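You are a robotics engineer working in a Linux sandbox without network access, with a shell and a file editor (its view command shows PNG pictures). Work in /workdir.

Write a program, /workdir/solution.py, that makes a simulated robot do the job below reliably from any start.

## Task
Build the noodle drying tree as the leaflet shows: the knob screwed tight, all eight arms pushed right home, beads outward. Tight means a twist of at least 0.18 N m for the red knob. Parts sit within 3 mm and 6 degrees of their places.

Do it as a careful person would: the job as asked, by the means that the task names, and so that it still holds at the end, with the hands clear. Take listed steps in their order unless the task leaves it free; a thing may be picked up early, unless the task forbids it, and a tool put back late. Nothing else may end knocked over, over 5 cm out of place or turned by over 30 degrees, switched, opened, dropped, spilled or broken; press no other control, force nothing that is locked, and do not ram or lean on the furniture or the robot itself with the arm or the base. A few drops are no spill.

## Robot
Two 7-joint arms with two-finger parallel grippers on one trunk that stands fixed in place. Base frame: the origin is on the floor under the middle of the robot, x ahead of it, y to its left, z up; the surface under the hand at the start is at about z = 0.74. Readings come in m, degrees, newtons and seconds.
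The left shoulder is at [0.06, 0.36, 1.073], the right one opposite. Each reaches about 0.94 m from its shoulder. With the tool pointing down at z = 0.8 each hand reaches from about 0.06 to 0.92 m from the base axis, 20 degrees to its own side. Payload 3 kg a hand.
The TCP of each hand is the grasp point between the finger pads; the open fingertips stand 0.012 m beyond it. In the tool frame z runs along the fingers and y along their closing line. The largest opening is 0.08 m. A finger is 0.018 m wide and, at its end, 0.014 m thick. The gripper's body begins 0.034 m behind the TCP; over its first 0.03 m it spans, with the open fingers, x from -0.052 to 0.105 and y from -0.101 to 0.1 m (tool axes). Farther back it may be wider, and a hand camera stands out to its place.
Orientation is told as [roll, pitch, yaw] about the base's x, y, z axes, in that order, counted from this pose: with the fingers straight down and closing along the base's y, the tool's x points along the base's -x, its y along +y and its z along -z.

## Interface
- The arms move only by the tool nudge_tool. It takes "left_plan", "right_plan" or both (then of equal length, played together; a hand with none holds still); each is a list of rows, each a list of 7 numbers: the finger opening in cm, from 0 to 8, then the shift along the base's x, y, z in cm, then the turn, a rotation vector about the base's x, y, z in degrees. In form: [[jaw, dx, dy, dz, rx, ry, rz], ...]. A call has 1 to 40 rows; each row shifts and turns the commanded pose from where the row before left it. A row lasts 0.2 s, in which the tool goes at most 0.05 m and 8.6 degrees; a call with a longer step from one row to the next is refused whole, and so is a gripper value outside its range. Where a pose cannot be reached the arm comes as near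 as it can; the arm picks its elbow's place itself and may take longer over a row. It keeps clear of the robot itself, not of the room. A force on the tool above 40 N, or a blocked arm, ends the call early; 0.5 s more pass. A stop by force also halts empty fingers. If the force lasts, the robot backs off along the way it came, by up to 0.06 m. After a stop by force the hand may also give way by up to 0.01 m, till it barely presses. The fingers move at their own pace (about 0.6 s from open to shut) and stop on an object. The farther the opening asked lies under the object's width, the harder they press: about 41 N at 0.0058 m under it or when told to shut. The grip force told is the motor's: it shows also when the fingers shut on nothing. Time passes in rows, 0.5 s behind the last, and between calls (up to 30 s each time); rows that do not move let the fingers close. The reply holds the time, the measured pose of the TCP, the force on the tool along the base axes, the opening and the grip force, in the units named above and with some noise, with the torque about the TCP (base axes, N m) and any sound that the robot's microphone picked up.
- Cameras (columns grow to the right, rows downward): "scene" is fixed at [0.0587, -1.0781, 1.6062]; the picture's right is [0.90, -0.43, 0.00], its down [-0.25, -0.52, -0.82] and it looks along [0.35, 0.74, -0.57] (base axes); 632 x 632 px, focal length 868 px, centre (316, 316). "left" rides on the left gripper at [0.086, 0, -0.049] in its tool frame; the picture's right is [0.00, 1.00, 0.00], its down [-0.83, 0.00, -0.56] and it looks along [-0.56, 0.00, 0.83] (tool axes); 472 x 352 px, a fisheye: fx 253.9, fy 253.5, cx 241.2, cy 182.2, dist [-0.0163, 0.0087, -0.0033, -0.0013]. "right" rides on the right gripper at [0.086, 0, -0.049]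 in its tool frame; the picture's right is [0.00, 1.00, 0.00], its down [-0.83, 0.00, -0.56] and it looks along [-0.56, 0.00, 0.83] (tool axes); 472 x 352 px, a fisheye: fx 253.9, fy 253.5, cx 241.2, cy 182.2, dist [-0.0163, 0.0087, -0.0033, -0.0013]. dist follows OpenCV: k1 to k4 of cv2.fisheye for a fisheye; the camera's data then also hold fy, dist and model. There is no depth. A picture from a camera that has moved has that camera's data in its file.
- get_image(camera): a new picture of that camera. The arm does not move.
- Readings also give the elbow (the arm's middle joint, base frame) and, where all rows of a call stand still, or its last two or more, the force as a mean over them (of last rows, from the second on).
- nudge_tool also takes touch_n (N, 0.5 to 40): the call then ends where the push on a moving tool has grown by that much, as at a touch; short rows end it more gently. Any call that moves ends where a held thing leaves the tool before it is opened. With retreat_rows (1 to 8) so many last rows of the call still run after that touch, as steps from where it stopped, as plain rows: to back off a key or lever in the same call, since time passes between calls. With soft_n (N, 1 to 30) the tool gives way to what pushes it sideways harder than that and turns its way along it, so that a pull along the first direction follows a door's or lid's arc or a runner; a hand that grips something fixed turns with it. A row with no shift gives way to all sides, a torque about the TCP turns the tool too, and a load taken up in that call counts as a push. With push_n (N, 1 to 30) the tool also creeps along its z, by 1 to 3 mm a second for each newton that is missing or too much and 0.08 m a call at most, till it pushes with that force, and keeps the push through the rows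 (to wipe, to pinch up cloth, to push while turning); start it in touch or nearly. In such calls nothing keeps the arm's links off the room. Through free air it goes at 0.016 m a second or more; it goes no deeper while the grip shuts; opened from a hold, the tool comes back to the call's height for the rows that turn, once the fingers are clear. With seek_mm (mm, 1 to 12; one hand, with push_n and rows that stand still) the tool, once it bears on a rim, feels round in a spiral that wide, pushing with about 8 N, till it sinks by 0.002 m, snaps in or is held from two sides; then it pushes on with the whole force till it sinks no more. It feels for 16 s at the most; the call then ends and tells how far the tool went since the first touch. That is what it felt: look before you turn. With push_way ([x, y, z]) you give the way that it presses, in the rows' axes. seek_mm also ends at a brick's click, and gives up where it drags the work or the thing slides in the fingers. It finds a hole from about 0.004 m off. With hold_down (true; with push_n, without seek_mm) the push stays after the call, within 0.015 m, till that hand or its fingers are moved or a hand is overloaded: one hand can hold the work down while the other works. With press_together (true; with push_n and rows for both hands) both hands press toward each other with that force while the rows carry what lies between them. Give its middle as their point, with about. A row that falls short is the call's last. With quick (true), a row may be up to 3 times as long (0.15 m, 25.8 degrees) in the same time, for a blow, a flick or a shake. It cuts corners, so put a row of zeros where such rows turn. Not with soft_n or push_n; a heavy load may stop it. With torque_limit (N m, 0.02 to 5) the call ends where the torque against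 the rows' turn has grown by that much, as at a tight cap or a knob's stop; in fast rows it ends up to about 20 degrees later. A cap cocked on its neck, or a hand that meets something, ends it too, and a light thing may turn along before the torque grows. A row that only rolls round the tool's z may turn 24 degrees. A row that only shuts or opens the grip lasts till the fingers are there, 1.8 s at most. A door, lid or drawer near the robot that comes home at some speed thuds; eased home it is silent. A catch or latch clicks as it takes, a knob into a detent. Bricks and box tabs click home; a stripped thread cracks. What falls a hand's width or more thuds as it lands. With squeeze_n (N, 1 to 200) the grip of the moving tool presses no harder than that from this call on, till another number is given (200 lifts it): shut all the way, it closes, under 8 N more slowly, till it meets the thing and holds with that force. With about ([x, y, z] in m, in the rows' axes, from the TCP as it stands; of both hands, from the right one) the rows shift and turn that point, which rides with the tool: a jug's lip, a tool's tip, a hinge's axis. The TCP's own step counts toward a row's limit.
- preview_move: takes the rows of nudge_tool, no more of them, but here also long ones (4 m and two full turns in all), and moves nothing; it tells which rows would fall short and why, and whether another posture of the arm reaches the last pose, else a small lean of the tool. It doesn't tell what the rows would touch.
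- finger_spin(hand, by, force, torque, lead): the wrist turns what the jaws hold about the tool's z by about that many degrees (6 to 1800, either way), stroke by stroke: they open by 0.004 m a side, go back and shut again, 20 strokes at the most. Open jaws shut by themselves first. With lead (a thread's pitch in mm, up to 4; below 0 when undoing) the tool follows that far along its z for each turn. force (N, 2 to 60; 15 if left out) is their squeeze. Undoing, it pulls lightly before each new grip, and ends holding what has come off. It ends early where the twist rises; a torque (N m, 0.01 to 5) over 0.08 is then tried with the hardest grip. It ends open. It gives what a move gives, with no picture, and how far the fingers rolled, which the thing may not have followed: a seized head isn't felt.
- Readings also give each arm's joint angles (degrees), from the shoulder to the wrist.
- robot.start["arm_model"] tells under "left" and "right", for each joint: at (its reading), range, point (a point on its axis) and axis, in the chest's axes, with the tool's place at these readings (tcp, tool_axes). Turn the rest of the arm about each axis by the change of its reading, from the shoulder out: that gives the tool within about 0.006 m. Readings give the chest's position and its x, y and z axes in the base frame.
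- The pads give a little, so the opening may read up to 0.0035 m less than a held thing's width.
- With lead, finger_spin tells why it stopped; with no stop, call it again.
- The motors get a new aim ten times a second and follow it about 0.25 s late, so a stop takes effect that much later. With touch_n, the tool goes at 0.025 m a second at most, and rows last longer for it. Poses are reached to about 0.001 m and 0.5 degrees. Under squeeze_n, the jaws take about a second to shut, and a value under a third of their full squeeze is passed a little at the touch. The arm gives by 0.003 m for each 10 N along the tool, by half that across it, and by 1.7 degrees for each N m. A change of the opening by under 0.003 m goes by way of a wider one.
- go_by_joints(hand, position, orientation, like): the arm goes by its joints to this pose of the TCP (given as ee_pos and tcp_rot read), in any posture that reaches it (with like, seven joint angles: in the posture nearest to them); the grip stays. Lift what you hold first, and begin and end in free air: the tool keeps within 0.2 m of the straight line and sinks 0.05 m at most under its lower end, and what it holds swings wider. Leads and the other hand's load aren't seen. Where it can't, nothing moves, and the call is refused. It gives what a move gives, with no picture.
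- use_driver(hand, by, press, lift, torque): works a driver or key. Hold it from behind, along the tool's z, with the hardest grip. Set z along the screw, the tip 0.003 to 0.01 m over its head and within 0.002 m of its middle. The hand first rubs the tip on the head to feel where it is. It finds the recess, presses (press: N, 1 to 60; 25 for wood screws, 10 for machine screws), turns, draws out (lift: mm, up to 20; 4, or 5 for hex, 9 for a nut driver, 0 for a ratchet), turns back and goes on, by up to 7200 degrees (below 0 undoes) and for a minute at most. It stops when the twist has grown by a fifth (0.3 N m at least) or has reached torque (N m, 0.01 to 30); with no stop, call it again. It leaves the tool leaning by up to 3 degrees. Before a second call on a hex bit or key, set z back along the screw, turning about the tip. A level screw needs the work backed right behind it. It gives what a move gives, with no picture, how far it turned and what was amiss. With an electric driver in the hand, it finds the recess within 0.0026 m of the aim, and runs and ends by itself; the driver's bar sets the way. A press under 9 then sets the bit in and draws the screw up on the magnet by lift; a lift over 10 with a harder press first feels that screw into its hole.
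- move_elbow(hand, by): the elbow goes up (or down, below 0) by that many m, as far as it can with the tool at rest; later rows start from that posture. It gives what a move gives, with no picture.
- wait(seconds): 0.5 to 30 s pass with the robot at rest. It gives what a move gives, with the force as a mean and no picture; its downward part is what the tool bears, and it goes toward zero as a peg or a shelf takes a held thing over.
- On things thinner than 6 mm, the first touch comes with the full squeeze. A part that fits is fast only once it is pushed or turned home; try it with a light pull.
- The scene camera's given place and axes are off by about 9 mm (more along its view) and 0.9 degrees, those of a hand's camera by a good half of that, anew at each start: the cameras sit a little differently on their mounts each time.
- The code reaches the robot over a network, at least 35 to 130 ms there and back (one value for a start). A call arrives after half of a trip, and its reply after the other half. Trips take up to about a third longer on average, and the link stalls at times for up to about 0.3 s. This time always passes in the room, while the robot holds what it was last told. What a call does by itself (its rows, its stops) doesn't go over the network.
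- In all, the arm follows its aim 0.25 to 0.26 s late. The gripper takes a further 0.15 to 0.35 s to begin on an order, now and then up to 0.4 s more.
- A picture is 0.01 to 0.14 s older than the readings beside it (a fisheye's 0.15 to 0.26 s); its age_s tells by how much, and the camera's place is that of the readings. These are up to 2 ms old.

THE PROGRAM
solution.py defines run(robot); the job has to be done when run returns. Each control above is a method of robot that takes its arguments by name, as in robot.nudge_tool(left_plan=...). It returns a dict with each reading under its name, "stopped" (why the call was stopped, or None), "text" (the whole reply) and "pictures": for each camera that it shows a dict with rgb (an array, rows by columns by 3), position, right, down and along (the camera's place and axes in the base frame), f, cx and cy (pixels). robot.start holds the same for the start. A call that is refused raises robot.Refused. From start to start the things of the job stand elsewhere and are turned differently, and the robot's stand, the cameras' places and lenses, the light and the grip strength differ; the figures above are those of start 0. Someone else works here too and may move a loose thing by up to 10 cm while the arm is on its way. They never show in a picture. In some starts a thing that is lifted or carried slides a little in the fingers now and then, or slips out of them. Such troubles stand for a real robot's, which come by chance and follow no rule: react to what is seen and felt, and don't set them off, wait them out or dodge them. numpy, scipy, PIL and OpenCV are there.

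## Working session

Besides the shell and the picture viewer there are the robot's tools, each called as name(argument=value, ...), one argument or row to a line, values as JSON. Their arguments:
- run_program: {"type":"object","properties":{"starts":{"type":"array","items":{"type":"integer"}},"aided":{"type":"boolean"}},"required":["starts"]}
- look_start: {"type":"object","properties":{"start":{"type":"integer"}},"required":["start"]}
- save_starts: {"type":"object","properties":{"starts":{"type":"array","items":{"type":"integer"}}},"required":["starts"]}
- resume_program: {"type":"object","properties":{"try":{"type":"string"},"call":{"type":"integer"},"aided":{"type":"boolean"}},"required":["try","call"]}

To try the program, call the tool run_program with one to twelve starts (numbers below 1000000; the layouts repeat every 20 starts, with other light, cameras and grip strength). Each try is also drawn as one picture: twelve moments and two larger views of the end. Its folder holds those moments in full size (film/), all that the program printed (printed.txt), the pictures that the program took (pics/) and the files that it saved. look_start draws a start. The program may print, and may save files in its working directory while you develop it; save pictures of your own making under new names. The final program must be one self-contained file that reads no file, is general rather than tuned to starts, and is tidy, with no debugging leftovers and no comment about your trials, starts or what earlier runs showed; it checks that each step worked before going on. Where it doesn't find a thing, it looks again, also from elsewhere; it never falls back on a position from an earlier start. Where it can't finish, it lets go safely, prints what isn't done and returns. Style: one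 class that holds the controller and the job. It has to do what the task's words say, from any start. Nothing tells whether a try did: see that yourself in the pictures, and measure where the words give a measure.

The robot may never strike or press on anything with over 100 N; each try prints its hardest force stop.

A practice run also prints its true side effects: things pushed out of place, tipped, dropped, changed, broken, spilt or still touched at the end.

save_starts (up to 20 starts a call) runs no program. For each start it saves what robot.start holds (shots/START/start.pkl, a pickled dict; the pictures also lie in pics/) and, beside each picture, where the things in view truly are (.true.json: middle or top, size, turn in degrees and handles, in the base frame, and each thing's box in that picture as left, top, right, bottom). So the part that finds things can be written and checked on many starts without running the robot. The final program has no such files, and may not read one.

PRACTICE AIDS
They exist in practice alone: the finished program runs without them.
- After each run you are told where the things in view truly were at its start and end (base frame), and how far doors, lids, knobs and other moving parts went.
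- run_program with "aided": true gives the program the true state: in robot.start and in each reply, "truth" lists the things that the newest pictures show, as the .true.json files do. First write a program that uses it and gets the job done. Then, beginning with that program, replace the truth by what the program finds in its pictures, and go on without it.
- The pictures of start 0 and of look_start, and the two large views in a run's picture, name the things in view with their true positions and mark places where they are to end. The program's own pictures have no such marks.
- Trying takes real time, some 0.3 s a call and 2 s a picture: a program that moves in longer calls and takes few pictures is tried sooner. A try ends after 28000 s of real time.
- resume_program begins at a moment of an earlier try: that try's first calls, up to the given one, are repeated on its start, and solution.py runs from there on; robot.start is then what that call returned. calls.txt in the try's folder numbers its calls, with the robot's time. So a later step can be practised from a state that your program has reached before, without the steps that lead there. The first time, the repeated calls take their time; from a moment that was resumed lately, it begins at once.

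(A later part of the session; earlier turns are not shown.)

```bash
cd /workdir; cat src/c_class.py
```

```text
# ---------------------------------------------------------------- ways to hold the parts

OPENING = {"post": 0.05, "hub": 0.06, "knob": 0.056, "arm": 0.022}
HELD_WIDTH = {"post": 0.0236, "hub": 0.033, "knob": 0.031, "arm": 0.009}
ARM_ROLLS = np.array([0, 12, -12, 25, -25, 40, -40, 55, -55, 70, -70])
PADS = move(0, 0, 0.004)
ENTRY = {"post": SOCKET_TOP - SOCKET_FLOOR, "hub": POST_LENGTH - POST_SHOULDER, "knob": THREAD_TRAVEL + 0.002,
         "arm": HUB_RADIUS - HOLE_BOTTOM}
# How far a part is expected to sit off its grip: mm along and degrees about the tool's axes.
PLAY = {"post": (2, 0.5, 2, 0.3, 3, 0.3), "hub": (0.5, 0.3, 2, 0.2, 1, 5), "knob": (0.1, 0.1, 3, 0.1, 0.1, 0.1),
        "arm": (3, 0.5, 4, 0.5, 0.5, 0.5)}
# How to aim a part, in turn, until it goes on: mm along its x and y, degrees about its y and z. An arm's x points
# down; it is aimed a little high and tip down, since the tree leans away under the push and its hole rises.
SIDESTEPS = [(2, 0, 0, 0), (-2, 0, 0, 0), (0, 2, 0, 0), (0, -2, 0, 0)]
SQUARE_AIMS = [(0, 0, 0, 0), (0, 0, 0, 3), (0, 0, 0, -3), *SIDESTEPS, (0, 0, 0, 6), (0, 0, 0, -6)]
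AIMS = {"post": SQUARE_AIMS, "hub": SQUARE_AIMS, "knob": [(0, 0, 0, 0), *SIDESTEPS],
        "arm": [(-0.8, 0, -0.7, 0), (-3.5, 0, -2.5, 0), (2.5, 0, -0.7, 0), (-0.8, 4, -0.7, 0), (-0.8, -4, -0.7, 0)]}
STANDOFF = 0.014
TIGHT = 0.26
BLOCKED = 28
FELL_SHORT = "fell short"
MOST_STEPS = 90


def side_grip(station, pitch, roll=0, flipped=False):
    """The tool's pose in the frame of a lying post or arm; the camera faces the part's first end unless flipped."""
    return (move(0, 0, station) @ yawed(roll) @ inv(LYING) @ turn(0, pitch, 0) @ yawed(180 * flipped)
            @ DOWN @ inv(PADS))


def top_grip(height, yaw, lean):
    return move(0, 0, height) @ yawed(yaw) @ turn(0, lean, 0) @ DOWN @ inv(PADS)


# Each entry is (dislike, grip).
GRIPS = {
    "post": [(abs(pitch - 22) / 15 + abs(station - 0.11) * 20 + 3 * flipped, side_grip(station, pitch, 0, flipped))
             for station in (0.11, 0.14) for pitch in (22, 12, 0, -12) for flipped in (False, True)],
    "hub": [(abs(lean) / 8, top_grip(0.036, yaw, lean)) for yaw in range(0, 360, 15) for lean in (0, 10, -10, 20, -20)],
    "knob": [(abs(lean) / 4, top_grip(0.019, yaw, lean)) for yaw in range(0, 360, 15) for lean in (0, 12, -12, 24, -24)],
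    "arm": [(dislike, side_grip(station, pitch, 0, flipped)) for dislike, station, pitch, flipped in (
        (0, 0.08, 20, False), (0.3, 0.08, 30, False), (0.8, 0.08, 42, False), (0.4, 0.07, 13, False),
        (4, 0.08, 12, True), (4, 0.08, 0, True), (4, 0.088, -14, True), (4.5, 0.09, -24, True))],
}


class TreeBuilder:
    """Drives the robot through the job. A RuntimeError marks a step that has to be tried again."""

    def __init__(self, robot):
        self.robot = robot
        self.state = dict(robot.start)
        chest = move(self.state["chest position"])
        chest[:3, :3] = np.array(self.state["chest axes"]).T
        self.arms = {hand: arm_from_model(self.state["arm_model"][hand], chest) for hand in HANDS}
        self.aim = {hand: self.tool(hand) for hand in HANDS}
        self.opening = {hand: min(0.08, self.state[hand + "_grip_width"]) for hand in HANDS}
        self.mount = {hand: CAMERA_MOUNT for hand in HANDS}
        self.balance = {hand: np.ones(3, np.float32) for hand in HANDS}
        self.load = {hand: None for hand in HANDS}
        self.table = 0.74
        self.parking = {hand: parking_of(self.arms[hand], self.table) for hand in HANDS}
        self.scenery = np.empty((0, 4))
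        self.loose = {kind: [] for kind in OPENING}
        self.foot = None
        self.post = None
        self.fitted = []
        self.tight = False
        self.filled = set()
        self.proud = {}
        self.calibrated = False
        self.doubtful = False
        self.tried = Counter()

    # ------------------------------------------------------------ readings and plain moves

    def note(self, reply):
        self.state.update(reply)
        return reply

    def tool(self, hand):
        pose = move(self.state[hand + "_ee_pos"])
        pose[:3, :3] = Rotation.from_euler("xyz", self.state[hand + "_tcp_rot"], degrees=True).as_matrix()
        return pose @ DOWN

    def joints(self, hand):
        return np.array(self.state[hand + "_joint angles"], float)

    def plan_of(self, hand, poses):
        """The poses as the rows that the robot takes."""
        poses = np.array([self.aim[hand], *poses])
        turns = rotvec(poses[1:, :3, :3] @ np.swapaxes(poses[:-1, :3, :3], 1, 2))
        rows = np.c_[np.full(len(turns), 100 * self.opening[hand]), 100 * np.diff(poses[:, :3, 3], axis=0), turns]
        return {hand + "_plan": rows.tolist()}

    def play(self, hand, poses, **options):
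        """Sends the tool through the poses, one a row; returns why it stopped early, if it did."""
        for first in range(0, len(poses), 40):
            part = poses[first:first + 40]
            reply = self.note(self.robot.nudge_tool(**self.plan_of(hand, part), **options))
            stopped, tool = reply["stopped"], self.tool(hand)
            astray = norm((tool - part[-1])[:3, 3]) > 0.008 and "soft_n" not in options
            if not stopped and (astray or "out of reach" in reply["text"]):
                stopped = FELL_SHORT
            self.aim[hand] = tool if stopped or "soft_n" in options else part[-1]
            self.check_load(hand)
            if stopped:
                return stopped
        return None

    def line(self, hand, goal, step=0.02, **options):
        return self.play(hand, rows_to(self.aim[hand], goal, step), **options)

    def shift(self, hand, offset, step=0.015, **options):
        return self.line(hand, move(offset) @ self.aim[hand], step, **options)

    def settle(self, hand, goal):
        """Goes to a pose close by and takes out what error the readings still show."""
        if self.line(hand, goal, 0.005, touch_n=6):
            return
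        for _ in range(3):
            tool = self.tool(hand)
            offset, twist = goal[:3, 3] - tool[:3, 3], rotvec(goal @ inv(tool))
            if norm(offset) > 0.012 or norm(twist) > 3:
                raise RuntimeError("the arm does not get to where it is sent")
            if norm(offset) < 0.0009 and norm(twist) < 0.5:
                break
            self.aim[hand] = move(-0.7 * offset) @ goal @ turn(-0.7 * twist @ goal[:3, :3])
            self.line(hand, goal)

    def set_opening(self, hand, opening):
        self.opening[hand] = opening
        self.play(hand, [self.aim[hand]] * 4)

    def check_load(self, hand):
        load = self.load[hand]
        if load and self.state[hand + "_grip_width"] < 0.4 * HELD_WIDTH[load.kind]:
            self.load[hand], self.loose[load.kind] = None, []
            raise RuntimeError(f"the {load.kind} slipped out of the fingers")

    # ------------------------------------------------------------ choosing poses and routes

    def hub(self):
        return self.post @ SEATS["hub"]

    def tree_balls(self, holes):
        balls = [np.empty((0, 4))] if self.foot is None else [bulk("foot", self.foot)]
        balls += [bulk(kind, self.post @ SEATS[kind]) for kind in self.fitted]
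        return np.concatenate(balls + [bulk("arm", self.hub() @ hole_pose(k)) for k in holes])

    def obstacles(self, holes=None, without=()):
        """Balls round all that the hand must keep clear of, leaving out the given kinds of loose part."""
        balls = [self.scenery, self.tree_balls(self.filled if holes is None else holes)]
        balls += [bulk(kind, pose) for kind, poses in self.loose.items() if kind not in without for pose in poses]
        for arm in self.arms.values():
            balls.append(np.c_[arm.points[0] + np.outer(np.arange(-0.3, 0.11, 0.08), UP), np.full(6, 0.075)])
        return np.concatenate(balls)

    def crowding(self, tools, links, opening, balls, load=None):
        """Cost of hand, wrist and load coming near the balls."""
        spots = np.concatenate([tools[:, :3, 3], links[0].reshape(-1, 3)])
        low, high = spots.min(0) - 0.17, spots.max(0) + 0.17
        balls = balls[((balls[:, :3] > low) & (balls[:, :3] < high)).all(1)]
        if not len(balls):
            return np.zeros(len(tools))
        cost = (squeeze(box_gaps(tools, PALM_BOXES, balls).min(1), 0.016)
                + squeeze(box_gaps(tools, finger_boxes(opening), balls).min(1), 0.006)
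                + squeeze(ball_gaps(*links, balls).min(1), 0.025))
        if load:
            held = bulk(load.kind, load.pose)
            cost += squeeze(ball_gaps(apply(tools, held[:, :3]), held[:, 3], balls).min(1), 0.008)
        return cost

    def effort(self, hand, tools, opening, balls, solved=None, load=None):
        """Cost of each tool pose for reach, joint limits and clearance, and the wrist's balls there."""
        arm = self.arms[hand]
        joints, miss = solved or posture_for(arm, tools)
        centres, radii = link_balls(arm, joints)
        headroom = np.minimum(lowest(tools, PALM_BOXES), (centres[..., 2] - radii).min(1)) - self.table
        cost = strain(arm, joints, miss) + squeeze(headroom, 0.035)
        hopeful = cost < 100
        if hopeful.any():
            balls = np.r_[balls, self.parking[OTHER[hand]].balls]
            cost[hopeful] += self.crowding(tools[hopeful], (centres[hopeful], radii), opening, balls, load)
        return cost, (centres, radii)

    def worst_effort(self, hand, tools, offsets, opening, balls):
        """The largest cost of each tool pose when it is also shifted by each of the offsets."""
        stacked = np.concatenate([move(offset) @ tools for offset in offsets])
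        return self.effort(hand, stacked, opening, balls)[0].reshape(len(offsets), -1).max(0)

    def route_costs(self, hand, routes):
        """Follows each route as the arm will, and rates its worst rows."""
        length = max(map(len, routes))
        poses = np.array([np.concatenate([route, route[[-1] * (length - len(route))]]) for route in routes])
        joints, track = np.tile(self.joints(hand), (len(routes), 1)), []
        for row in range(length):
            joints, miss = inverse(self.arms[hand], poses[:, row], joints, 2)
            track.append(np.c_[joints, miss])
        real = np.arange(length) < np.array([len(route) for route in routes])[:, None]
        tools, track, load = poses[real], np.stack(track, 1)[real], self.load[hand]
        opening = HELD_WIDTH[load.kind] if load else self.opening[hand]
        cost = self.effort(hand, tools, opening, self.obstacles(), (track[:, :7], track[:, 7]), load)[0]
        bottom = lowest(tools, finger_boxes(opening))
        if load:
            held = bulk(load.kind, load.pose)
            bottom = np.minimum(bottom, (apply(tools, held[:, :3])[..., 2] - held[:, 3]).min(1))
        costs = np.zeros(real.shape)
        costs[real] = cost + squeeze(bottom - self.table - 0.02, 0.02)
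        from_start = norm(poses[..., :3, 3] - self.aim[hand][:3, 3], axis=-1)
        unavoidable = costs[:, 0].min() * np.clip(1.5 - from_start / 0.06, 0, 1)
        costs = np.maximum(0, costs - unavoidable)
        return costs.max(1), 0.5 * costs.max(1) + 0.15 * costs.sum(1) + 0.015 * real.sum(1)

    def routes(self, hand, goal, effort):
        """Rows that lead to the goal: straight, by way of a greater height, or also sloping and round about."""
        start, shoulder = self.aim[hand], self.arms[hand].points[0]

        def exits(pose, height):
            ways = [UP]
            if effort > 1:
                ways += [UP + 0.6 * unit((shoulder - pose[:3, 3]) * [1, 1, 0])]
                ways += [-pose[:3, 2]] * int(0.35 < -pose[2, 2] < 0.99)
            rise = max(0, height - pose[2, 3])
            return [move(way * rise / way[2]) @ pose for way in (ways if rise > 0.01 else ways[:1])]

        found = []
        for height in self.table + np.array([0.13, 0.21, 0.29, 0.35, 0.42] if effort else [0.0]):
            for first, last, way_round in itertools.product(exits(start, height), exits(goal, height), (0, 1, -1)):
                if abs(twist_between(first, last) + 360 * way_round) > 320:
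                    continue
                across = rows_to(first, last, 0.04, way_round)
                bows = [np.zeros(3)] + [shoulder + [0.42, 0, 0] - across[len(across) // 2, :3, 3]] * (effort > 2)
                for bow in bows:
                    bowed = across.copy()
                    bowed[:-1, :2, 3] += 0.5 * np.outer(np.sin(np.linspace(0, np.pi, len(across))[1:]), bow[:2])
                    found.append(evened([start, *rows_to(start, first, 0.03), *bowed, *rows_to(last, goal, 0.03)]))
        return found

    def find_route(self, hand, goal):
        """The best route to the goal that is free and that the robot says it can follow, or None."""
        options = []
        for effort, good_enough in enumerate((0.5, 2, 8, BLOCKED)):
            routes = self.routes(hand, goal, effort)
            options = sorted([*options, *zip(*self.route_costs(hand, routes), routes)], key=lambda option: option[1])
            for _ in range(3):
                if not options or options[0][0] > good_enough:
                    break
                route = options.pop(0)[2]
                thinned = route[::-1][::len(route) // 40 + 1][::-1]
                if hand + " hand would fall short" not in self.robot.preview_move(**self.plan_of(hand, thinned)):
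                    return [*route, goal]
        return None

    def travel(self, hand, goal, making_room=True):
        """Takes the hand to the goal through free air; an empty one sets out afresh if its arm is wound up."""
        if making_room:
            self.park(OTHER[hand])
        for last_try in (False, False, True):
            self.raise_elbow(hand)
            route = self.find_route(hand, goal)
            if route:
                stopped = self.play(hand, route)
                if not stopped:
                    return
                if stopped != FELL_SHORT:
                    raise RuntimeError(f"the {hand} arm was held up on its way: {stopped}")
            elif self.load[hand] or last_try:
                break
            else:
                self.unwind(hand)
        raise RuntimeError(f"no free way for the {hand} arm")

    def raise_elbow(self, hand):
        """Brings an elbow that has drifted sideways back up."""
        arm = self.arms[hand]
        relaxed = posture_for(arm, self.aim[hand][None])[0]
        wanted, present = forward(arm, np.array([relaxed[0], self.joints(hand)]))[1][:, 3, 2]
        if wanted > present + 0.03:
            self.note(self.robot.move_elbow(hand=hand, by=float(wanted - present)))

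    def unwind(self, hand):
        """Takes the hand high up, and from there by its joints into its parking posture."""
        parking, high = self.parking[hand], self.aim[hand].copy()
        if high[2, 3] < parking.pose[2, 3] - 0.02:
            high[:3, 3] += (parking.pose - high)[:3, 3] * [0.3, 0.3, 1]
            route = self.find_route(hand, high)
            if not route or self.play(hand, route):
                raise RuntimeError(f"the {hand} arm does not get up")
        self.note(self.robot.go_by_joints(hand=hand, position=parking.pose[:3, 3].tolist(),
                                          orientation=[0.0, 0.0, 0.0], like=parking.joints.tolist()))
        self.aim[hand] = parking.pose

    def park(self, hand):
        """Takes the hand up and aside, and unwinds the arm there."""
        if norm((self.aim[hand] - self.parking[hand].pose)[:3, 3]) > 0.02:
            self.travel(hand, self.parking[hand].pose, making_room=False)
            if not self.load[hand] and abs(self.joints(hand) - self.parking[hand].joints).max() > 25:
                self.unwind(hand)

    # ------------------------------------------------------------ seeing

    def picture(self, hand):
        """A white-balanced picture from the hand's camera, taken once the hand stands still."""
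        for _ in range(4):
            before = self.tool(hand)
            self.note(self.robot.wait(seconds=0.5))
            if norm(self.tool(hand)[:3, 3] - before[:3, 3]) < 0.0004:
                break
        self.check_load(hand)
        shot = self.robot.get_image(camera=hand)["pictures"][hand]
        lens = SimpleNamespace(focal=np.array([shot["f"], shot["fy"]]), centre=np.array([shot["cx"], shot["cy"]]),
                               dist=np.array(shot["dist"]))
        rgb = np.asarray(shot["rgb"], np.float32)
        table = (rgb[..., 2] > 1.2 * rgb[..., 0]) & (rgb[..., 2] > 1.08 * rgb[..., 1]) & (rgb.sum(2) > 100)
        if table.mean() > 0.08:
            self.balance[hand] = (TABLE_COLOUR / np.median(rgb[table], 0)).astype(np.float32)
        rgb = rgb * self.balance[hand]
        clear = clear_pixels(lens, rgb.shape[:2], self.mount[hand], self.state[hand + "_grip_width"])
        return SimpleNamespace(hand=hand, tool=self.tool(hand), lens=lens, rgb=rgb, tints=tints(rgb), clear=clear,
                               well_clear=cv2.erode(clear, np.ones((19, 19))))

    def camera(self, view):
        return view.tool @ self.mount[view.hand]

    def free_hands(self):
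        return [hand for hand in HANDS if not self.load[hand]]

    def look(self, target, distance, pitch=25, roll=0, aside=0, earlier=(), hands=None, variety=0):
        """Takes a picture of the target with the hand and heading that are easiest and differ from earlier views."""
        sight = distance * (turn(8, aside, 0) @ move(UP))[:3, 3]
        leans = [(0, pitch, roll), (1.5, pitch - 15, roll / 2), (3, 0, 0), (4, -15, 0)]
        options = []
        for hand in hands or self.free_hands():
            tools = np.array([move(target) @ yawed(yaw) @ turn(lean_x, lean_y, 0) @ DOWN
                              for _, lean_y, lean_x in leans for yaw in range(0, 360, 15)])
            tools = tools @ move(-apply(self.mount[hand], sight))
            cost = self.worst_effort(hand, tools, [0 * UP, -0.015 * UP], 0.08, self.obstacles())
            cost += np.repeat([dislike for dislike, _, _ in leans], 24)
            cost += norm(rotvec(tools @ inv(self.aim[hand])), axis=1) / 150
            cost += 2 * norm(tools[:, :3, 3] - self.aim[hand][:3, 3], axis=1)
            for view in earlier:
                cost += 5 * np.exp(-norm((tools @ self.mount[hand] - self.camera(view))[:, :3, 3], axis=1) / 0.05)
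                cost += variety * np.exp(-norm(rotvec(tools @ inv(view.tool)), axis=1) / 60)
            options.append((cost.min(), hand, tools[cost.argmin()]))
        _, hand, tool = min(options, key=lambda option: option[0])
        self.opening[hand] = 0.08
        self.travel(hand, tool)
        return self.picture(hand)

    def survey(self, round_no=0):
        """Pictures of the whole table from high up; later rounds look from other places."""
        views = []
        for hand in self.free_hands():
            side = np.sign(self.arms[hand].points[0, 1])
            self.opening[hand] = 0.08
            stations = [[(0.42, 0.33, 20, 0), (0.64, 0.22, 10, 0)],
                        [(0.4, 0.12, 25, -20), (0.6, 0.45, 12, 0), (0.6, -0.05, 8, -25)]][round_no % 2]
            for x, y, pitch, yaw in stations:
                self.travel(hand, move(x, side * y, self.table + 0.37) @ yawed(side * yaw) @ turn(0, pitch, 0) @ DOWN)
                views.append(self.picture(hand))
        return views

    def candidates(self, kind, views):
        xs, ys = np.arange(0.1, 1.2, 0.003), np.arange(-0.8, 0.8, 0.003)
        maps = seen_from_above(views, [self.camera(view) for view in views], xs, ys, self.table + 0.02)
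        maps["on table"] = ndimage.binary_dilation(table_area(maps["table"]), iterations=5)
        return match_pattern(kind, maps, xs, ys, self.table)

    def map_scenery(self, views):
        self.scenery = standing_things(views, [self.camera(view) for view in views], self.table)
        self.prune_scenery()

    def prune_scenery(self):
        """Leaves as scenery only the standing things that are not parts of the tree."""
        parts = np.concatenate([self.tree_balls(()), *(bulk(kind, pose) for kind, poses in self.loose.items()
                                                       for pose in poses)])
        gaps = (norm(self.scenery[:, None, :2] - parts[:, :2], axis=2) - parts[:, 3]).min(1, initial=1)
        self.scenery = self.scenery[gaps > 0.03]

    def refine(self, kind, pose, views, spread, reaches=(10, 5, 2.5, 2), shape=None):
        """Fits a standing or lying part; spread is (sideways mm, height mm, tilt and heading degrees)."""
        sideways, height, tilt, yaw = spread
        middle = move(apply(pose, BULK[kind][:, :3].mean(0)))

        def placed(values):
            return middle @ nudged(values) @ inv(middle) @ pose

        fit = fit_outline(shape or SHAPES[kind], views, lambda values, view: inv(self.camera(view)) @ placed(values),
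                          [sideways, sideways, height, tilt, tilt, yaw], reaches)
        fit.pose = placed(fit.values)
        return fit

    def square_up(self, kind, pose, views):
        """Turns a round part about its axis until its square hole fits the pictures."""
        fits = [self.refine(kind, pose @ yawed(yaw), views, (0.3, 0.1, 0.1, 15), (4, 3, 2)) for yaw in range(0, 90, 15)]
        square = 2 if kind == "foot" else 1
        return max(fits, key=lambda fit: fit.support + np.nan_to_num(fit.shares[square])).pose

    def levelled(self, kind, pose):
        """The part's usual resting pose at this place, or None if it does not rest that way."""
        resting, middle = PATTERNS[kind][0], BULK[kind][:, :3].mean(0)
        centre = apply(pose, middle)
        level = yawed(twist_between(resting, pose)) @ resting
        level[:3, 3] += np.r_[centre[:2], self.table] - apply(level, middle) * [1, 1, 0]
        return level if norm(apply(level, middle) - centre) < 0.004 and level[:3, 2] @ pose[:3, 2] > 0.995 else None

    def confirm(self, kind, pose, views):
        """The exact pose of a part that seems to lie at pose, or None if the close views do not show it there."""
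        pose = self.refine(kind, pose, views, (8, 8, 3, 4), (14, 8, 4), SHAPES[kind][:1 + (kind == "arm")]).pose
        level = self.levelled(kind, pose)
        pose, play = (pose, 3) if level is None else (level, 0.1)
        if kind in ("foot", "hub"):
            pose = self.square_up(kind, pose, views)
        fit = self.refine(kind, pose, views, (3, play, play, 10), (4, 2.5, 2))
        return fit.pose if fit.support > 0.5 and not (kind == "arm" and fit.shares[1] < 0.25) else None

    def pick_out(self, kind, count, views):
        """Takes close looks at the likeliest places in the views until count parts are confirmed."""
        found, looked = [], []
        places = [apply(pose, BULK[kind][:, :3].mean(0)) for _, pose in self.candidates(kind, views)[:count + 4]]
        for target in places:
            if len(found) >= count or any(norm(target - place) < 0.07 for place in looked):
                continue
            if kind == "arm":
                target = np.mean([place for place in places if norm(place - target) < 0.125], 0)
            looked.append(target)
            distance = 0.17 if kind in ("hub", "knob") else 0.22
            close = [self.look(target, distance)]
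            close.append(self.look(target, distance, 5, earlier=close, hands=[close[0].hand]))
            for score, pose in self.candidates(kind, close[:1])[:count + 2]:
                if score > 0.3 and norm(apply(pose, BULK[kind][:, :3].mean(0)) - target) < 0.13:
                    pose = self.confirm(kind, pose, close)
                    if pose is not None and all(norm((pose - other)[:3, 3]) > 0.009 for other in found):
                        found.append(pose)
        return found

    def search(self, kind, count=1):
        """Looks over the table afresh, from ever other places, until count parts of this kind are found."""
        found = []
        for round_no in range(3):
            views = self.survey(round_no)
            found = max(found, self.pick_out(kind, count, views), key=len)
            if len(found) >= count or (found and round_no):
                return found
        raise RuntimeError(f"no {kind} is to be seen on the table")

    def locate(self, kind, count=1):
        if not self.loose[kind]:
            self.loose[kind] = self.search(kind, count)
            self.prune_scenery()
        return self.loose[kind]

    def calibrate(self, foot):
        """Finds how the hands' cameras really sit, and the foot's exact pose, from many views of the foot."""
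        views = []
        for hand in HANDS[::-1]:
            own = []
            for distance, pitch, roll, aside in ((0.33, 20, 0, 30), (0.2, 35, 0, 0), (0.21, 20, 28, -12),
                                                 (0.2, -5, 0, 0), (0.21, 20, -28, 12), (0.33, 20, 0, -30)):
                own.append(self.look(foot[:3, 3] + 0.03 * UP, distance, pitch, roll, aside, own, [hand], variety=3))
            views += own
        for shape, size, reaches in ((SHAPES["foot"][:1], 1, (25, 14, 7, 4)), (SHAPES["foot"], 0.5, (4, 2.5, 2, 2))):
            def mounted(values, hand):
                return self.mount[hand] @ nudged(values[6:] if hand == "left" else values)

            def standing(values):
                return move(values[12:15] / 1000) @ foot @ yawed(values[15])

            fit = fit_outline(shape, views,
                              lambda values, view: inv(view.tool @ mounted(values, view.hand)) @ standing(values),
                              size * np.array([8, 8, 8, 1, 1, 1] * 2 + [15, 15, 10, 5]), reaches)
            self.mount = {hand: mounted(fit.values, hand) for hand in HANDS}
            foot = standing(fit.values)
            if size == 1:
                foot = self.square_up("foot", foot, views[1::3])
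        if fit.support < 0.6:
            raise RuntimeError("the views of the foot do not agree")
        self.table = foot[2, 3]
        self.place_foot(foot)
        return views

    def place_foot(self, foot):
        self.foot, self.post = foot, foot @ move(0, 0, SOCKET_FLOOR)

    def take_stock(self):
        """Finds the foot, calibrates the cameras on it, and finds all other parts."""
        self.foot, views = None, []
        for round_no in range(3):
            views += self.survey(round_no)
            feet = self.candidates("foot", views)
            if feet and feet[0][0] > 0.6:
                break
        if not feet:
            raise RuntimeError("the foot is not to be seen")
        self.foot = feet[0][1]
        for kind in self.loose:
            self.loose[kind] = [pose for _, pose in self.candidates(kind, views)[:8 if kind == "arm" else 1]]
        self.map_scenery(views)
        views += self.calibrate(self.foot)
        for kind in ("knob", "hub", "arm", "post"):
            self.loose[kind] = self.pick_out(kind, 8 if kind == "arm" else 1, views)
        self.map_scenery(views)
        self.calibrated = self.doubtful = True
```

```bash
cd /workdir; cat src/d_job.py
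```

```text
    # ------------------------------------------------------------ checking the tree and the load

    def see_foot(self, views):
        fit = self.refine("foot", self.foot, views, (1, 0.1, 0.05, 1), (8, 4, 2))
        if fit.support > 0.45 and not self.fitted:
            self.place_foot(fit.pose)
        return fit.support > 0.45

    def see_fitted(self, kind, views):
        """Fits the post, or the hub on it, with the lean that the socket allows; tells whether it is there."""
        fit = fit_outline(FITTED_SHAPES[kind], views,
                          lambda values, view: inv(self.camera(view)) @ self.post @ nudged(values) @ SEATS[kind],
                          (0.2, 0.2, 0.15, 1, 1, 3 if kind == "post" else 0.01), (22, 12, 6, 3, 2))
        post = self.post @ nudged(fit.values)
        if fit.support < 0.4 or post[2, 2] < np.cos(np.radians(4)):
            return False
        if kind == "hub":
            turned, weight = sum((bore_offset(view, inv(self.camera(view)) @ post @ SEATS["hub"], hole)
                                  for view in views for hole in range(8) if hole not in self.filled), np.zeros(2))
            post = post @ yawed(turned / (weight + 0.003))
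        self.post = post
        return True

    def see_knob(self, views):
        """How far the knob stands above its seat, or None if it is not on the post."""
        seat = self.post @ SEATS["knob"]
        fit = self.refine("knob", seat @ move(0, 0, THREAD_TRAVEL / 2), views, (0.7, 4, 2, 1))
        return (inv(seat) @ fit.pose)[2, 3] if fit.support > 0.5 else None

    def see_arm(self, hole, views):
        """The pose of the arm in this hole, or None if there is none."""
        fits = []
        for out, droop, play in ((0, 1.8, 0.03), (0.008, 2.7, 1), (0.016, 5, 2)):
            start = self.hub() @ hole_pose(hole) @ move(0, 0, out) @ turn(0, droop, 0)
            fit = fit_outline(FITTED_SHAPES["arm"], views,
                              lambda values, view: inv(self.camera(view)) @ start @ nudged(values),
                              (2 * play, 0.5, 5, 3, play, 0.1), (14, 7, 3, 2))
            fits.append((fit.shares[0] + np.nan_to_num(fit.shares[1]) - 10 * out, fit.shares[0], start @ nudged(fit.values)))
        _, share, pose = max(fits, key=lambda fit: fit[0])
        return pose if share > 0.45 else None

    def tree_views(self):
        target, views = apply(self.hub(), HOLE_HEIGHT * UP), []
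        for distance, pitch in [(0.21, -8), (0.21, -8)] + [(0.25, 20), (0.24, 5)] * bool(self.filled):
            views.append(self.look(target, distance, pitch, earlier=views, hands=views and [views[0].hand], variety=3))
        return views

    def review(self):
        """Looks at the tree and notes which parts really are on it, and which arms are not right home."""
        views = self.tree_views()
        if not self.see_foot(views):
            turned = self.search("foot")[0]
            change = turned @ yawed(90 * round(twist_between(turned, self.foot) / 90)) @ inv(self.foot)
            self.foot, self.post = change @ self.foot, change @ self.post
            views = self.tree_views()
        self.fitted = (["post", "hub"] if self.see_fitted("hub", views) else
                       ["post"] if self.see_fitted("post", views) else [])
        height = self.see_knob(views) if "hub" in self.fitted else None
        self.fitted += ["knob"] * (height is not None)
        self.tight = self.tight and height is not None and height < 0.003
        arms = {hole: self.see_arm(hole, views) for hole in range(8) if self.tight}
        self.filled = {hole for hole, pose in arms.items() if pose is not None}
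        self.proud = {hole: arms[hole] for hole in self.filled
                      if (inv(self.hub() @ hole_pose(hole)) @ arms[hole])[2, 3] > 0.0013}
        self.doubtful = False

    def measure_load(self, view):
        """Finds how the part really sits between the fingers, where it may have slid or swung."""
        load = self.load[view.hand]

        def slid(values):
            return PADS @ nudged(values) @ inv(PADS)

        def fit_from(start, reaches):
            fit = fit_outline(HELD_SHAPES[load.kind], [view],
                              lambda values, _: inv(self.mount[view.hand]) @ slid(values) @ start,
                              PLAY[load.kind], reaches)
            fit.pose = slid(fit.values) @ start
            return fit

        best = fit_from(load.pose, (8, 4, 2.5, 2))
        if best.support < 0.5:
            starts = itertools.product((-9, 0, 9), (-4, 0, 4), (-24, -12, 0, 12, 24))
            fits = [fit_from(slid([x, 0, z, 0, swing, 0]) @ load.pose, (16, 8, 4, 2)) for x, z, swing in starts]
            other = max(fits, key=lambda fit: fit.support)
            best = other if other.support > best.support + 0.08 else best
        if best.support < 0.4:
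            raise RuntimeError(f"the {load.kind} does not sit in the fingers as it should")
        load.pose = best.pose

    # ------------------------------------------------------------ picking up and putting on

    def grasp(self, hand, kind, pose, grip, approach):
        """Comes the last bit along the approach and shuts the fingers on the part."""
        tool = pose @ grip
        tool[2, 3] += max(0, self.table + 0.002 - lowest(tool[None], finger_boxes(OPENING[kind]))[0])
        self.settle(hand, move(0.028 * approach) @ tool)
        if not self.shift(hand, -0.028 * approach, 0.004, touch_n=5):
            self.set_opening(hand, 0)
            if abs(self.state[hand + "_grip_width"] - HELD_WIDTH[kind]) < 0.003:
                offset = (inv(self.tool(hand)) @ pose @ grip)[:3, 3] * [1, 0, 1]
                self.load[hand] = SimpleNamespace(kind=kind, pose=move(offset) @ inv(grip), home=pose)
                return
        self.release(hand, kind, approach)
        raise RuntimeError(f"the fingers did not close on the {kind}")

    def release(self, hand, kind, away):
        self.load[hand] = None
        self.set_opening(hand, OPENING[kind])
        self.shift(hand, 0.05 * away, 0.01)

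    def fetch(self, hand, kind, number, grip, roll=0):
        """Picks up a loose part, after a last look that it still lies where it was seen."""
        pose = self.loose[kind][number] @ yawed(roll)
        self.opening[hand] = OPENING[kind]
        self.travel(hand, move(0.06 * UP) @ pose @ grip)
        fit = self.refine(kind, pose, [self.picture(hand)], (2, 0.2, 0.1, 2), (8, 4, 2.5, 2))
        others, self.loose[kind] = self.loose[kind][:number] + self.loose[kind][number + 1:], []
        if fit.support < 0.45:
            raise RuntimeError(f"the {kind} no longer lies where it was")
        self.grasp(hand, kind, fit.pose, grip, UP)
        self.loose[kind] = others
        self.shift(hand, 0.04 * UP, 0.008)

    def put_back(self, hand):
        """Lays the load down where it came from; one that already sits in the tree is only let go."""
        load = self.load[hand]
        if load.home is None:
            return self.release(hand, load.kind, -self.aim[hand][:3, 2])
        self.travel(hand, move(0.05 * UP) @ load.home @ inv(load.pose))
        self.shift(hand, -0.058 * UP, 0.003, touch_n=3)
        self.loose[load.kind] = []
        return self.release(hand, load.kind, UP)

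    def line_up(self, hand, seat, height):
        """Brings the load before its seat on the tree, by way of a look from higher up, and aims it by sight."""
        load = self.load[hand]
        before = seat @ move(0, 0, ENTRY[load.kind] + STANDOFF)
        self.travel(hand, move(height * UP) @ self.post @ before @ inv(load.pose))
        for high in (True, False):
            if not high and self.line(hand, self.post @ before @ inv(load.pose), 0.005, touch_n=5):
                self.shift(hand, height * UP)
                raise RuntimeError(f"the {load.kind} touched something before its seat")
            view = self.picture(hand)
            self.measure_load(view)
            view = masked(view, self.camera(view), bulk(load.kind, view.tool @ load.pose))
            known = self.post
            if self.fitted and not self.see_fitted(self.fitted[:2][-1], [view]):
                raise RuntimeError("the tree is not where it was")
            if load.kind != "arm":
                self.post = known
            seated = self.post @ seat @ inv(load.pose)
            if self.effort(hand, seated[None], HELD_WIDTH[load.kind], self.obstacles())[0][0] > BLOCKED:
                raise RuntimeError(f"the {load.kind} sits too far askew in the fingers")

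    def shortfall(self, hand, seat):
        return (inv(self.post @ seat) @ self.tool(hand) @ self.load[hand].pose)[2, 3]

    def push_in(self, hand, seat, beyond, force, seated):
        """Pushes the load along its axis till it bears; where it is not seated then, it tries a little aside."""
        load, target = self.load[hand], self.post @ seat
        gap, axis = ENTRY[load.kind] + STANDOFF / 2, target[:3, 2]
        for x, y, pitch, twist in AIMS[load.kind]:
            self.settle(hand, target @ nudged([x, y, 1000 * gap, 0, pitch, twist]) @ inv(load.pose))
            bears = self.shift(hand, -(self.shortfall(hand, seat) + beyond) * axis, 0.0013, touch_n=force)
            if bears and seated():
                return
            self.shift(hand, (gap - self.shortfall(hand, seat)) * axis, 0.003)
            if not bears:
                break
        self.shift(hand, STANDOFF * axis)
        raise RuntimeError(f"the {load.kind} does not go onto its seat")

    def ease_in(self, hand, seat, force):
        """Keeps a steady push on the load and gives way sideways, till it goes no deeper; returns the shortfall."""
        way, short = -(self.post @ seat)[:3, 2], self.shortfall(hand, seat)
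        for _ in range(5):
            self.play(hand, [self.aim[hand]] * 12, push_n=force, push_way=way.tolist(), soft_n=1)
            before, short = short, self.shortfall(hand, seat)
            if before - short < 0.0007 or short < -0.006:
                break
        return short

    def feel_socket(self, hand):
        """Tells by a light push to the side whether walls are round the post's lower end."""
        self.shift(hand, 0.002 * UP)
        start = self.tool(hand)
        walled = self.shift(hand, 0.006 * start[:3, 1], 0.0004, touch_n=2)
        self.line(hand, start)
        if not walled:
            self.shift(hand, (ENTRY["post"] + STANDOFF) * UP)
            raise RuntimeError("the foot's socket is not where it was")
        return True

    def weigh(self, hand):
        return -self.note(self.robot.wait(seconds=1.5))[hand + "_mean force"][2]

    def feel_thread(self, hand, own_weight):
        """Tells by a light pull whether the knob has caught the thread, for then the post comes along."""
        self.shift(hand, 0.0045 * UP, 0.002)
        caught = self.weigh(hand) > own_weight + 0.8
        self.shift(hand, -0.006 * UP, 0.001, touch_n=4)
        return caught

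    def choose_grip(self, kind, pose):
        """The hand, grip and seat with which the part is easiest both to pick up and to put on."""
        dislikes, grips = (np.array(column) for column in zip(*GRIPS[kind]))
        balls, options = self.obstacles(without=[kind]), []
        for hand in HANDS:
            pick = dislikes + self.worst_effort(hand, pose @ grips, [0 * UP, 0.06 * UP], OPENING[kind], balls)
            for quarter in range(4):
                seat = SEATS[kind] @ yawed(90 * quarter)
                tools = self.post @ seat @ grips
                rise = ENTRY[kind] + STANDOFF + 0.03
                cost = pick + self.worst_effort(hand, tools, [0 * UP, rise * UP], OPENING[kind], balls)
                cost += norm(rotvec(tools @ inv(pose @ grips)), axis=1) / 120 + 2 * self.tried[kind, hand, quarter]
                options.append((cost.min(), hand, quarter, grips[cost.argmin()], seat))
        cost, hand, quarter, grip, seat = min(options, key=lambda option: option[0])
        self.tried[kind, hand, quarter] += 1
        return hand, grip, seat

    def carry_on(self, kind):
        """Fetches the post, the hub or the knob and lowers it onto its seat; returns the hand that holds it."""
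        hand, grip, seat = self.choose_grip(kind, self.locate(kind)[0])
        self.fetch(hand, kind, 0, grip)
        self.line_up(hand, seat, 0.03)
        short = functools.partial(self.shortfall, hand, seat)
        if kind == "post":
            self.push_in(hand, seat, 0.015, 7, lambda: short() < 0.015 and self.feel_socket(hand))
        elif kind == "hub":
            self.push_in(hand, seat, 0.008, 7, lambda: short() < 0.005)
        else:
            own_weight = self.weigh(hand)
            self.push_in(hand, seat, 0.002, 3, lambda: short() < 0.012 and self.feel_thread(hand, own_weight))
        self.fitted.append(kind)
        return hand

    # ------------------------------------------------------------ the steps of the leaflet

    def fit_upright(self, kind):
        hand = self.carry_on(kind)
        self.release(hand, kind, -self.aim[hand][:3, 2])
        self.review()
        if kind not in self.fitted:
            raise RuntimeError(f"the {kind} did not stay in place")

    def reach_for_knob(self):
        """Puts open fingers round the knob on the post, straight from above; returns the hand."""
        tools = np.array([self.post @ SEATS["knob"] @ top_grip(0.019 + THREAD_TRAVEL / 2, yaw, 0)
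                          for yaw in range(0, 360, 15)])
        costs = {hand: self.worst_effort(hand, tools, [0 * UP, 0.06 * UP], OPENING["knob"], self.obstacles())
                 for hand in HANDS}
        hand = min(HANDS, key=lambda hand: costs[hand].mean())
        tool = tools[costs[hand].argmin()]
        self.opening[hand] = OPENING["knob"]
        self.travel(hand, move(0.05 * UP) @ tool)
        self.settle(hand, move(0.05 * UP) @ tool)
        if self.shift(hand, -0.05 * UP, 0.005, touch_n=5):
            self.shift(hand, 0.05 * UP)
            raise RuntimeError("the fingers do not get round the knob")
        return hand

    def fit_knob(self):
        hand = None
        if "knob" not in self.fitted:
            hand = self.carry_on("knob")
            self.load[hand] = None
            if self.aim[hand][2, 2] > -0.998:
                self.release(hand, "knob", UP)
                hand = None
        hand = hand or self.reach_for_knob()
        self.tight = self.screw_down(hand)
        self.release(hand, "knob", UP)
        self.review()
        if not self.tight:
            raise RuntimeError("the knob is not tight on its seat")

    def screw_down(self, hand):
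        """Spins the knob down, then turns it slowly with a firm grip; tells whether the twist rose to TIGHT."""
        centre = self.aim[hand][:2, 3]
        for _ in range(5):
            reply = self.note(self.robot.finger_spin(hand=hand, by=720, force=20, torque=0.8 * TIGHT, lead=1.0))
            tool = self.aim[hand] = self.tool(hand)
            self.opening[hand] = self.state[hand + "_grip_width"]
            if self.opening[hand] < HELD_WIDTH["knob"] - 0.005:
                break
            self.line(hand, move(*centre, tool[2, 3]) @ yawed(twist_between(DOWN, tool)) @ DOWN)
            if reply["stopped"]:
                self.set_opening(hand, 0)
                start = self.aim[hand]
                stopped = self.play(hand, [start @ yawed(0.6 * row) for row in range(1, 41)], torque_limit=TIGHT)
                if "torque" in (stopped or ""):
                    return True
        return False

    def arm_costs(self, hand, poses, rolls, way):
        """Costs by pose, grip and roll of holding an arm there: alone, and added by an arm in each hole."""
        grips = np.array([[yawed(roll) @ grip for roll in rolls] for _, grip in GRIPS["arm"]])
        seated, drawn = ((np.array(poses) @ move(0, 0, out))[:, None, None] @ grips for out in (0, way))
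        tools = np.array([seated, move(0.07 * UP) @ drawn] + [drawn, seated @ move(-0.05 * UP)] * (way > 0))
        shape, tools = tools.shape[:4], tools.reshape(-1, 4, 4)
        alone, links = self.effort(hand, tools, OPENING["arm"], self.obstacles(holes=(), without=["arm"]))
        beside = [self.crowding(tools, links, OPENING["arm"], bulk("arm", self.hub() @ hole_pose(k))) for k in range(8)]
        return alone.reshape(shape).max(0) + abs(rolls) / 40, np.reshape(beside, (8, *shape)).max(1)

    def arm_dislikes(self, holes):
        """Dislike by hand, hole and grip; it grows with each try."""
        return np.array([[[dislike + 2 * self.tried[hand, hole, number]
                           for number, (dislike, _) in enumerate(GRIPS["arm"])] for hole in holes] for hand in HANDS])

    def plan_arm(self, rods):
        """Plans all arms that are left, the first four side by side, and returns how to fit the next one."""
        empty = [hole for hole in range(8) if hole not in self.filled]
        seats = [self.hub() @ hole_pose(hole) for hole in empty]
        picks = [self.arm_costs(hand, rods, ARM_ROLLS[:3], 0) for hand in HANDS]
        puts = [self.arm_costs(hand, seats, ARM_ROLLS, ENTRY["arm"] + STANDOFF) for hand in HANDS]
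        dislikes = self.arm_dislikes(empty)

        def given(tables, filled):
            return np.array([alone + beside[list(filled)].sum(0) for alone, beside in tables])

        @functools.cache
        def totals(filled):
            """Costs by hole, rod, hand and grip."""
            pick, put = given(picks, filled).min(-1), given(puts, filled).min(-1) + dislikes
            return put.transpose(1, 0, 2)[:, None] + pick.transpose(1, 0, 2)

        halves = [{(first + k) % 8 for k in range(4)} for first in range(8)]
        halves = [half for half in halves if half >= self.filled or half <= self.filled] or [self.filled]
        plans = []
        for half in halves:
            early, late = (itertools.permutations(hole for hole in empty if (hole in half) == inside)
                           for inside in (True, False))
            for order in {(first + last)[:len(rods)] for first, last in itertools.product(early, late)}:
                costs = np.array([totals(frozenset(self.filled.union(order[:step])))[empty.index(hole)].min((1, 2))
                                  for step, hole in enumerate(order)])
                steps, chosen = linear_sum_assignment(costs)
                plans.append((costs[steps, chosen].sum(), order[0], chosen[0]))
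        _, hole, rod = min(plans)
        costs = totals(frozenset(self.filled))[empty.index(hole), rod]
        side, number = np.unravel_index(costs.argmin(), costs.shape)
        self.tried[HANDS[side], hole, number] += 1
        pick_roll = ARM_ROLLS[given(picks, self.filled)[side, rod, number].argmin()]
        put_roll = ARM_ROLLS[given(puts, self.filled)[side, empty.index(hole), number].argmin()]
        return SimpleNamespace(hand=HANDS[side], hole=hole, rod=rod, roll=pick_roll - put_roll, cost=costs.min(),
                               grip=yawed(put_roll) @ GRIPS["arm"][number][1])

    def press_home(self, hand, hole):
        """Presses an arm that is in its hole right home and lets go. The tree leans away under the push, so the
        depth is checked by sight, and the hand lets the tree come nearly back before it opens."""
        self.filled.add(hole)
        self.load[hand].home = None
        at_rest, seat = self.post, SEATS["hub"] @ hole_pose(hole)
        for force in (4, 5, None):
            if not self.see_fitted("hub", [self.picture(hand)]):
                break
            short = self.shortfall(hand, seat)
            if short < 0.0013 or not force:
                break
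            self.line(hand, self.post @ seat @ nudged([0, 0, 1000 * short, 0, -0.5, 0]) @ inv(self.load[hand].pose))
            self.ease_in(hand, seat, force)
        self.post = at_rest
        self.shift(hand, max(0, -0.002 - self.shortfall(hand, seat)) * (self.post @ seat)[:3, 2], 0.0008, soft_n=1)
        self.release(hand, "arm", -self.aim[hand][:3, 2])
        views = [self.picture(hand)]
        if not self.see_fitted("hub", views) or self.see_arm(hole, views) is None:
            raise RuntimeError("the arm did not stay in its hole")
        self.doubtful = len(self.filled) == 8

    def fit_arm(self):
        plan = self.plan_arm(self.locate("arm", 8 - len(self.filled)))
        seat = SEATS["hub"] @ hole_pose(plan.hole)
        self.fetch(plan.hand, "arm", plan.rod, plan.grip, plan.roll)
        self.line_up(plan.hand, seat, 0.075)
        self.push_in(plan.hand, seat, 0.02, 3, lambda: self.ease_in(plan.hand, seat, 3.5) < 0.004)
        self.press_home(plan.hand, plan.hole)

    def press_again(self):
        """Takes hold of an arm that stands proud in its hole and presses it home."""
        hole, pose = self.proud.popitem()
        tables = [self.arm_costs(hand, [pose], ARM_ROLLS, STANDOFF) for hand in HANDS]
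        costs = np.array([alone[0] + beside[list(self.filled - {hole}), 0].sum(0) for alone, beside in tables])
        costs += self.arm_dislikes([hole])[:, 0, :, None]
        side, number, roll = np.unravel_index(costs.argmin(), costs.shape)
        hand, grip = HANDS[side], yawed(ARM_ROLLS[roll]) @ GRIPS["arm"][number][1]
        self.tried[hand, hole, number] += 1
        back = -(pose @ grip)[:3, 2]
        self.opening[hand] = OPENING["arm"]
        self.travel(hand, move(0.05 * back) @ pose @ grip)
        self.grasp(hand, "arm", pose, grip, back)
        self.press_home(hand, hole)

    # ------------------------------------------------------------ the whole job

    def left_to_do(self):
        items = [f"the {kind} is not on" for kind in SEATS if kind not in self.fitted]
        items += ["the knob is not tight"] * (not self.tight)
        items += [f"{8 - len(self.filled)} of the arms are not in"] * (len(self.filled) < 8)
        items += [f"{len(self.proud)} of the arms are not right home"] * bool(self.proud)
        return items + ["the tree is not checked"] * self.doubtful

    def next_step(self):
        holding = [hand for hand in HANDS if self.load[hand]]
        if holding:
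            self.put_back(holding[0])
        elif not self.calibrated:
            self.take_stock()
        elif self.doubtful:
            self.review()
        elif len(self.fitted) < 2:
            self.fit_upright("hub" if self.fitted else "post")
        elif not self.tight:
            self.fit_knob()
        elif self.proud:
            self.press_again()
        else:
            self.fit_arm()

    def attempt(self, step, *arguments):
        try:
            step(*arguments)
        except (RuntimeError, self.robot.Refused) as setback:
            print(f"Setback: {setback}")
            self.doubtful = True

    def build(self):
        """Works step by step; after any setback it puts down what it holds and looks how far the tree really is."""
        for _ in range(MOST_STEPS):
            if not self.left_to_do():
                break
            self.attempt(self.next_step)
        undone = self.left_to_do()
        for hand in HANDS:
            if self.load[hand]:
                self.attempt(self.put_back, hand)
            self.attempt(self.park, hand)
        print("Not done: " + "; ".join(undone) if undone else "The drying tree is built.")
```

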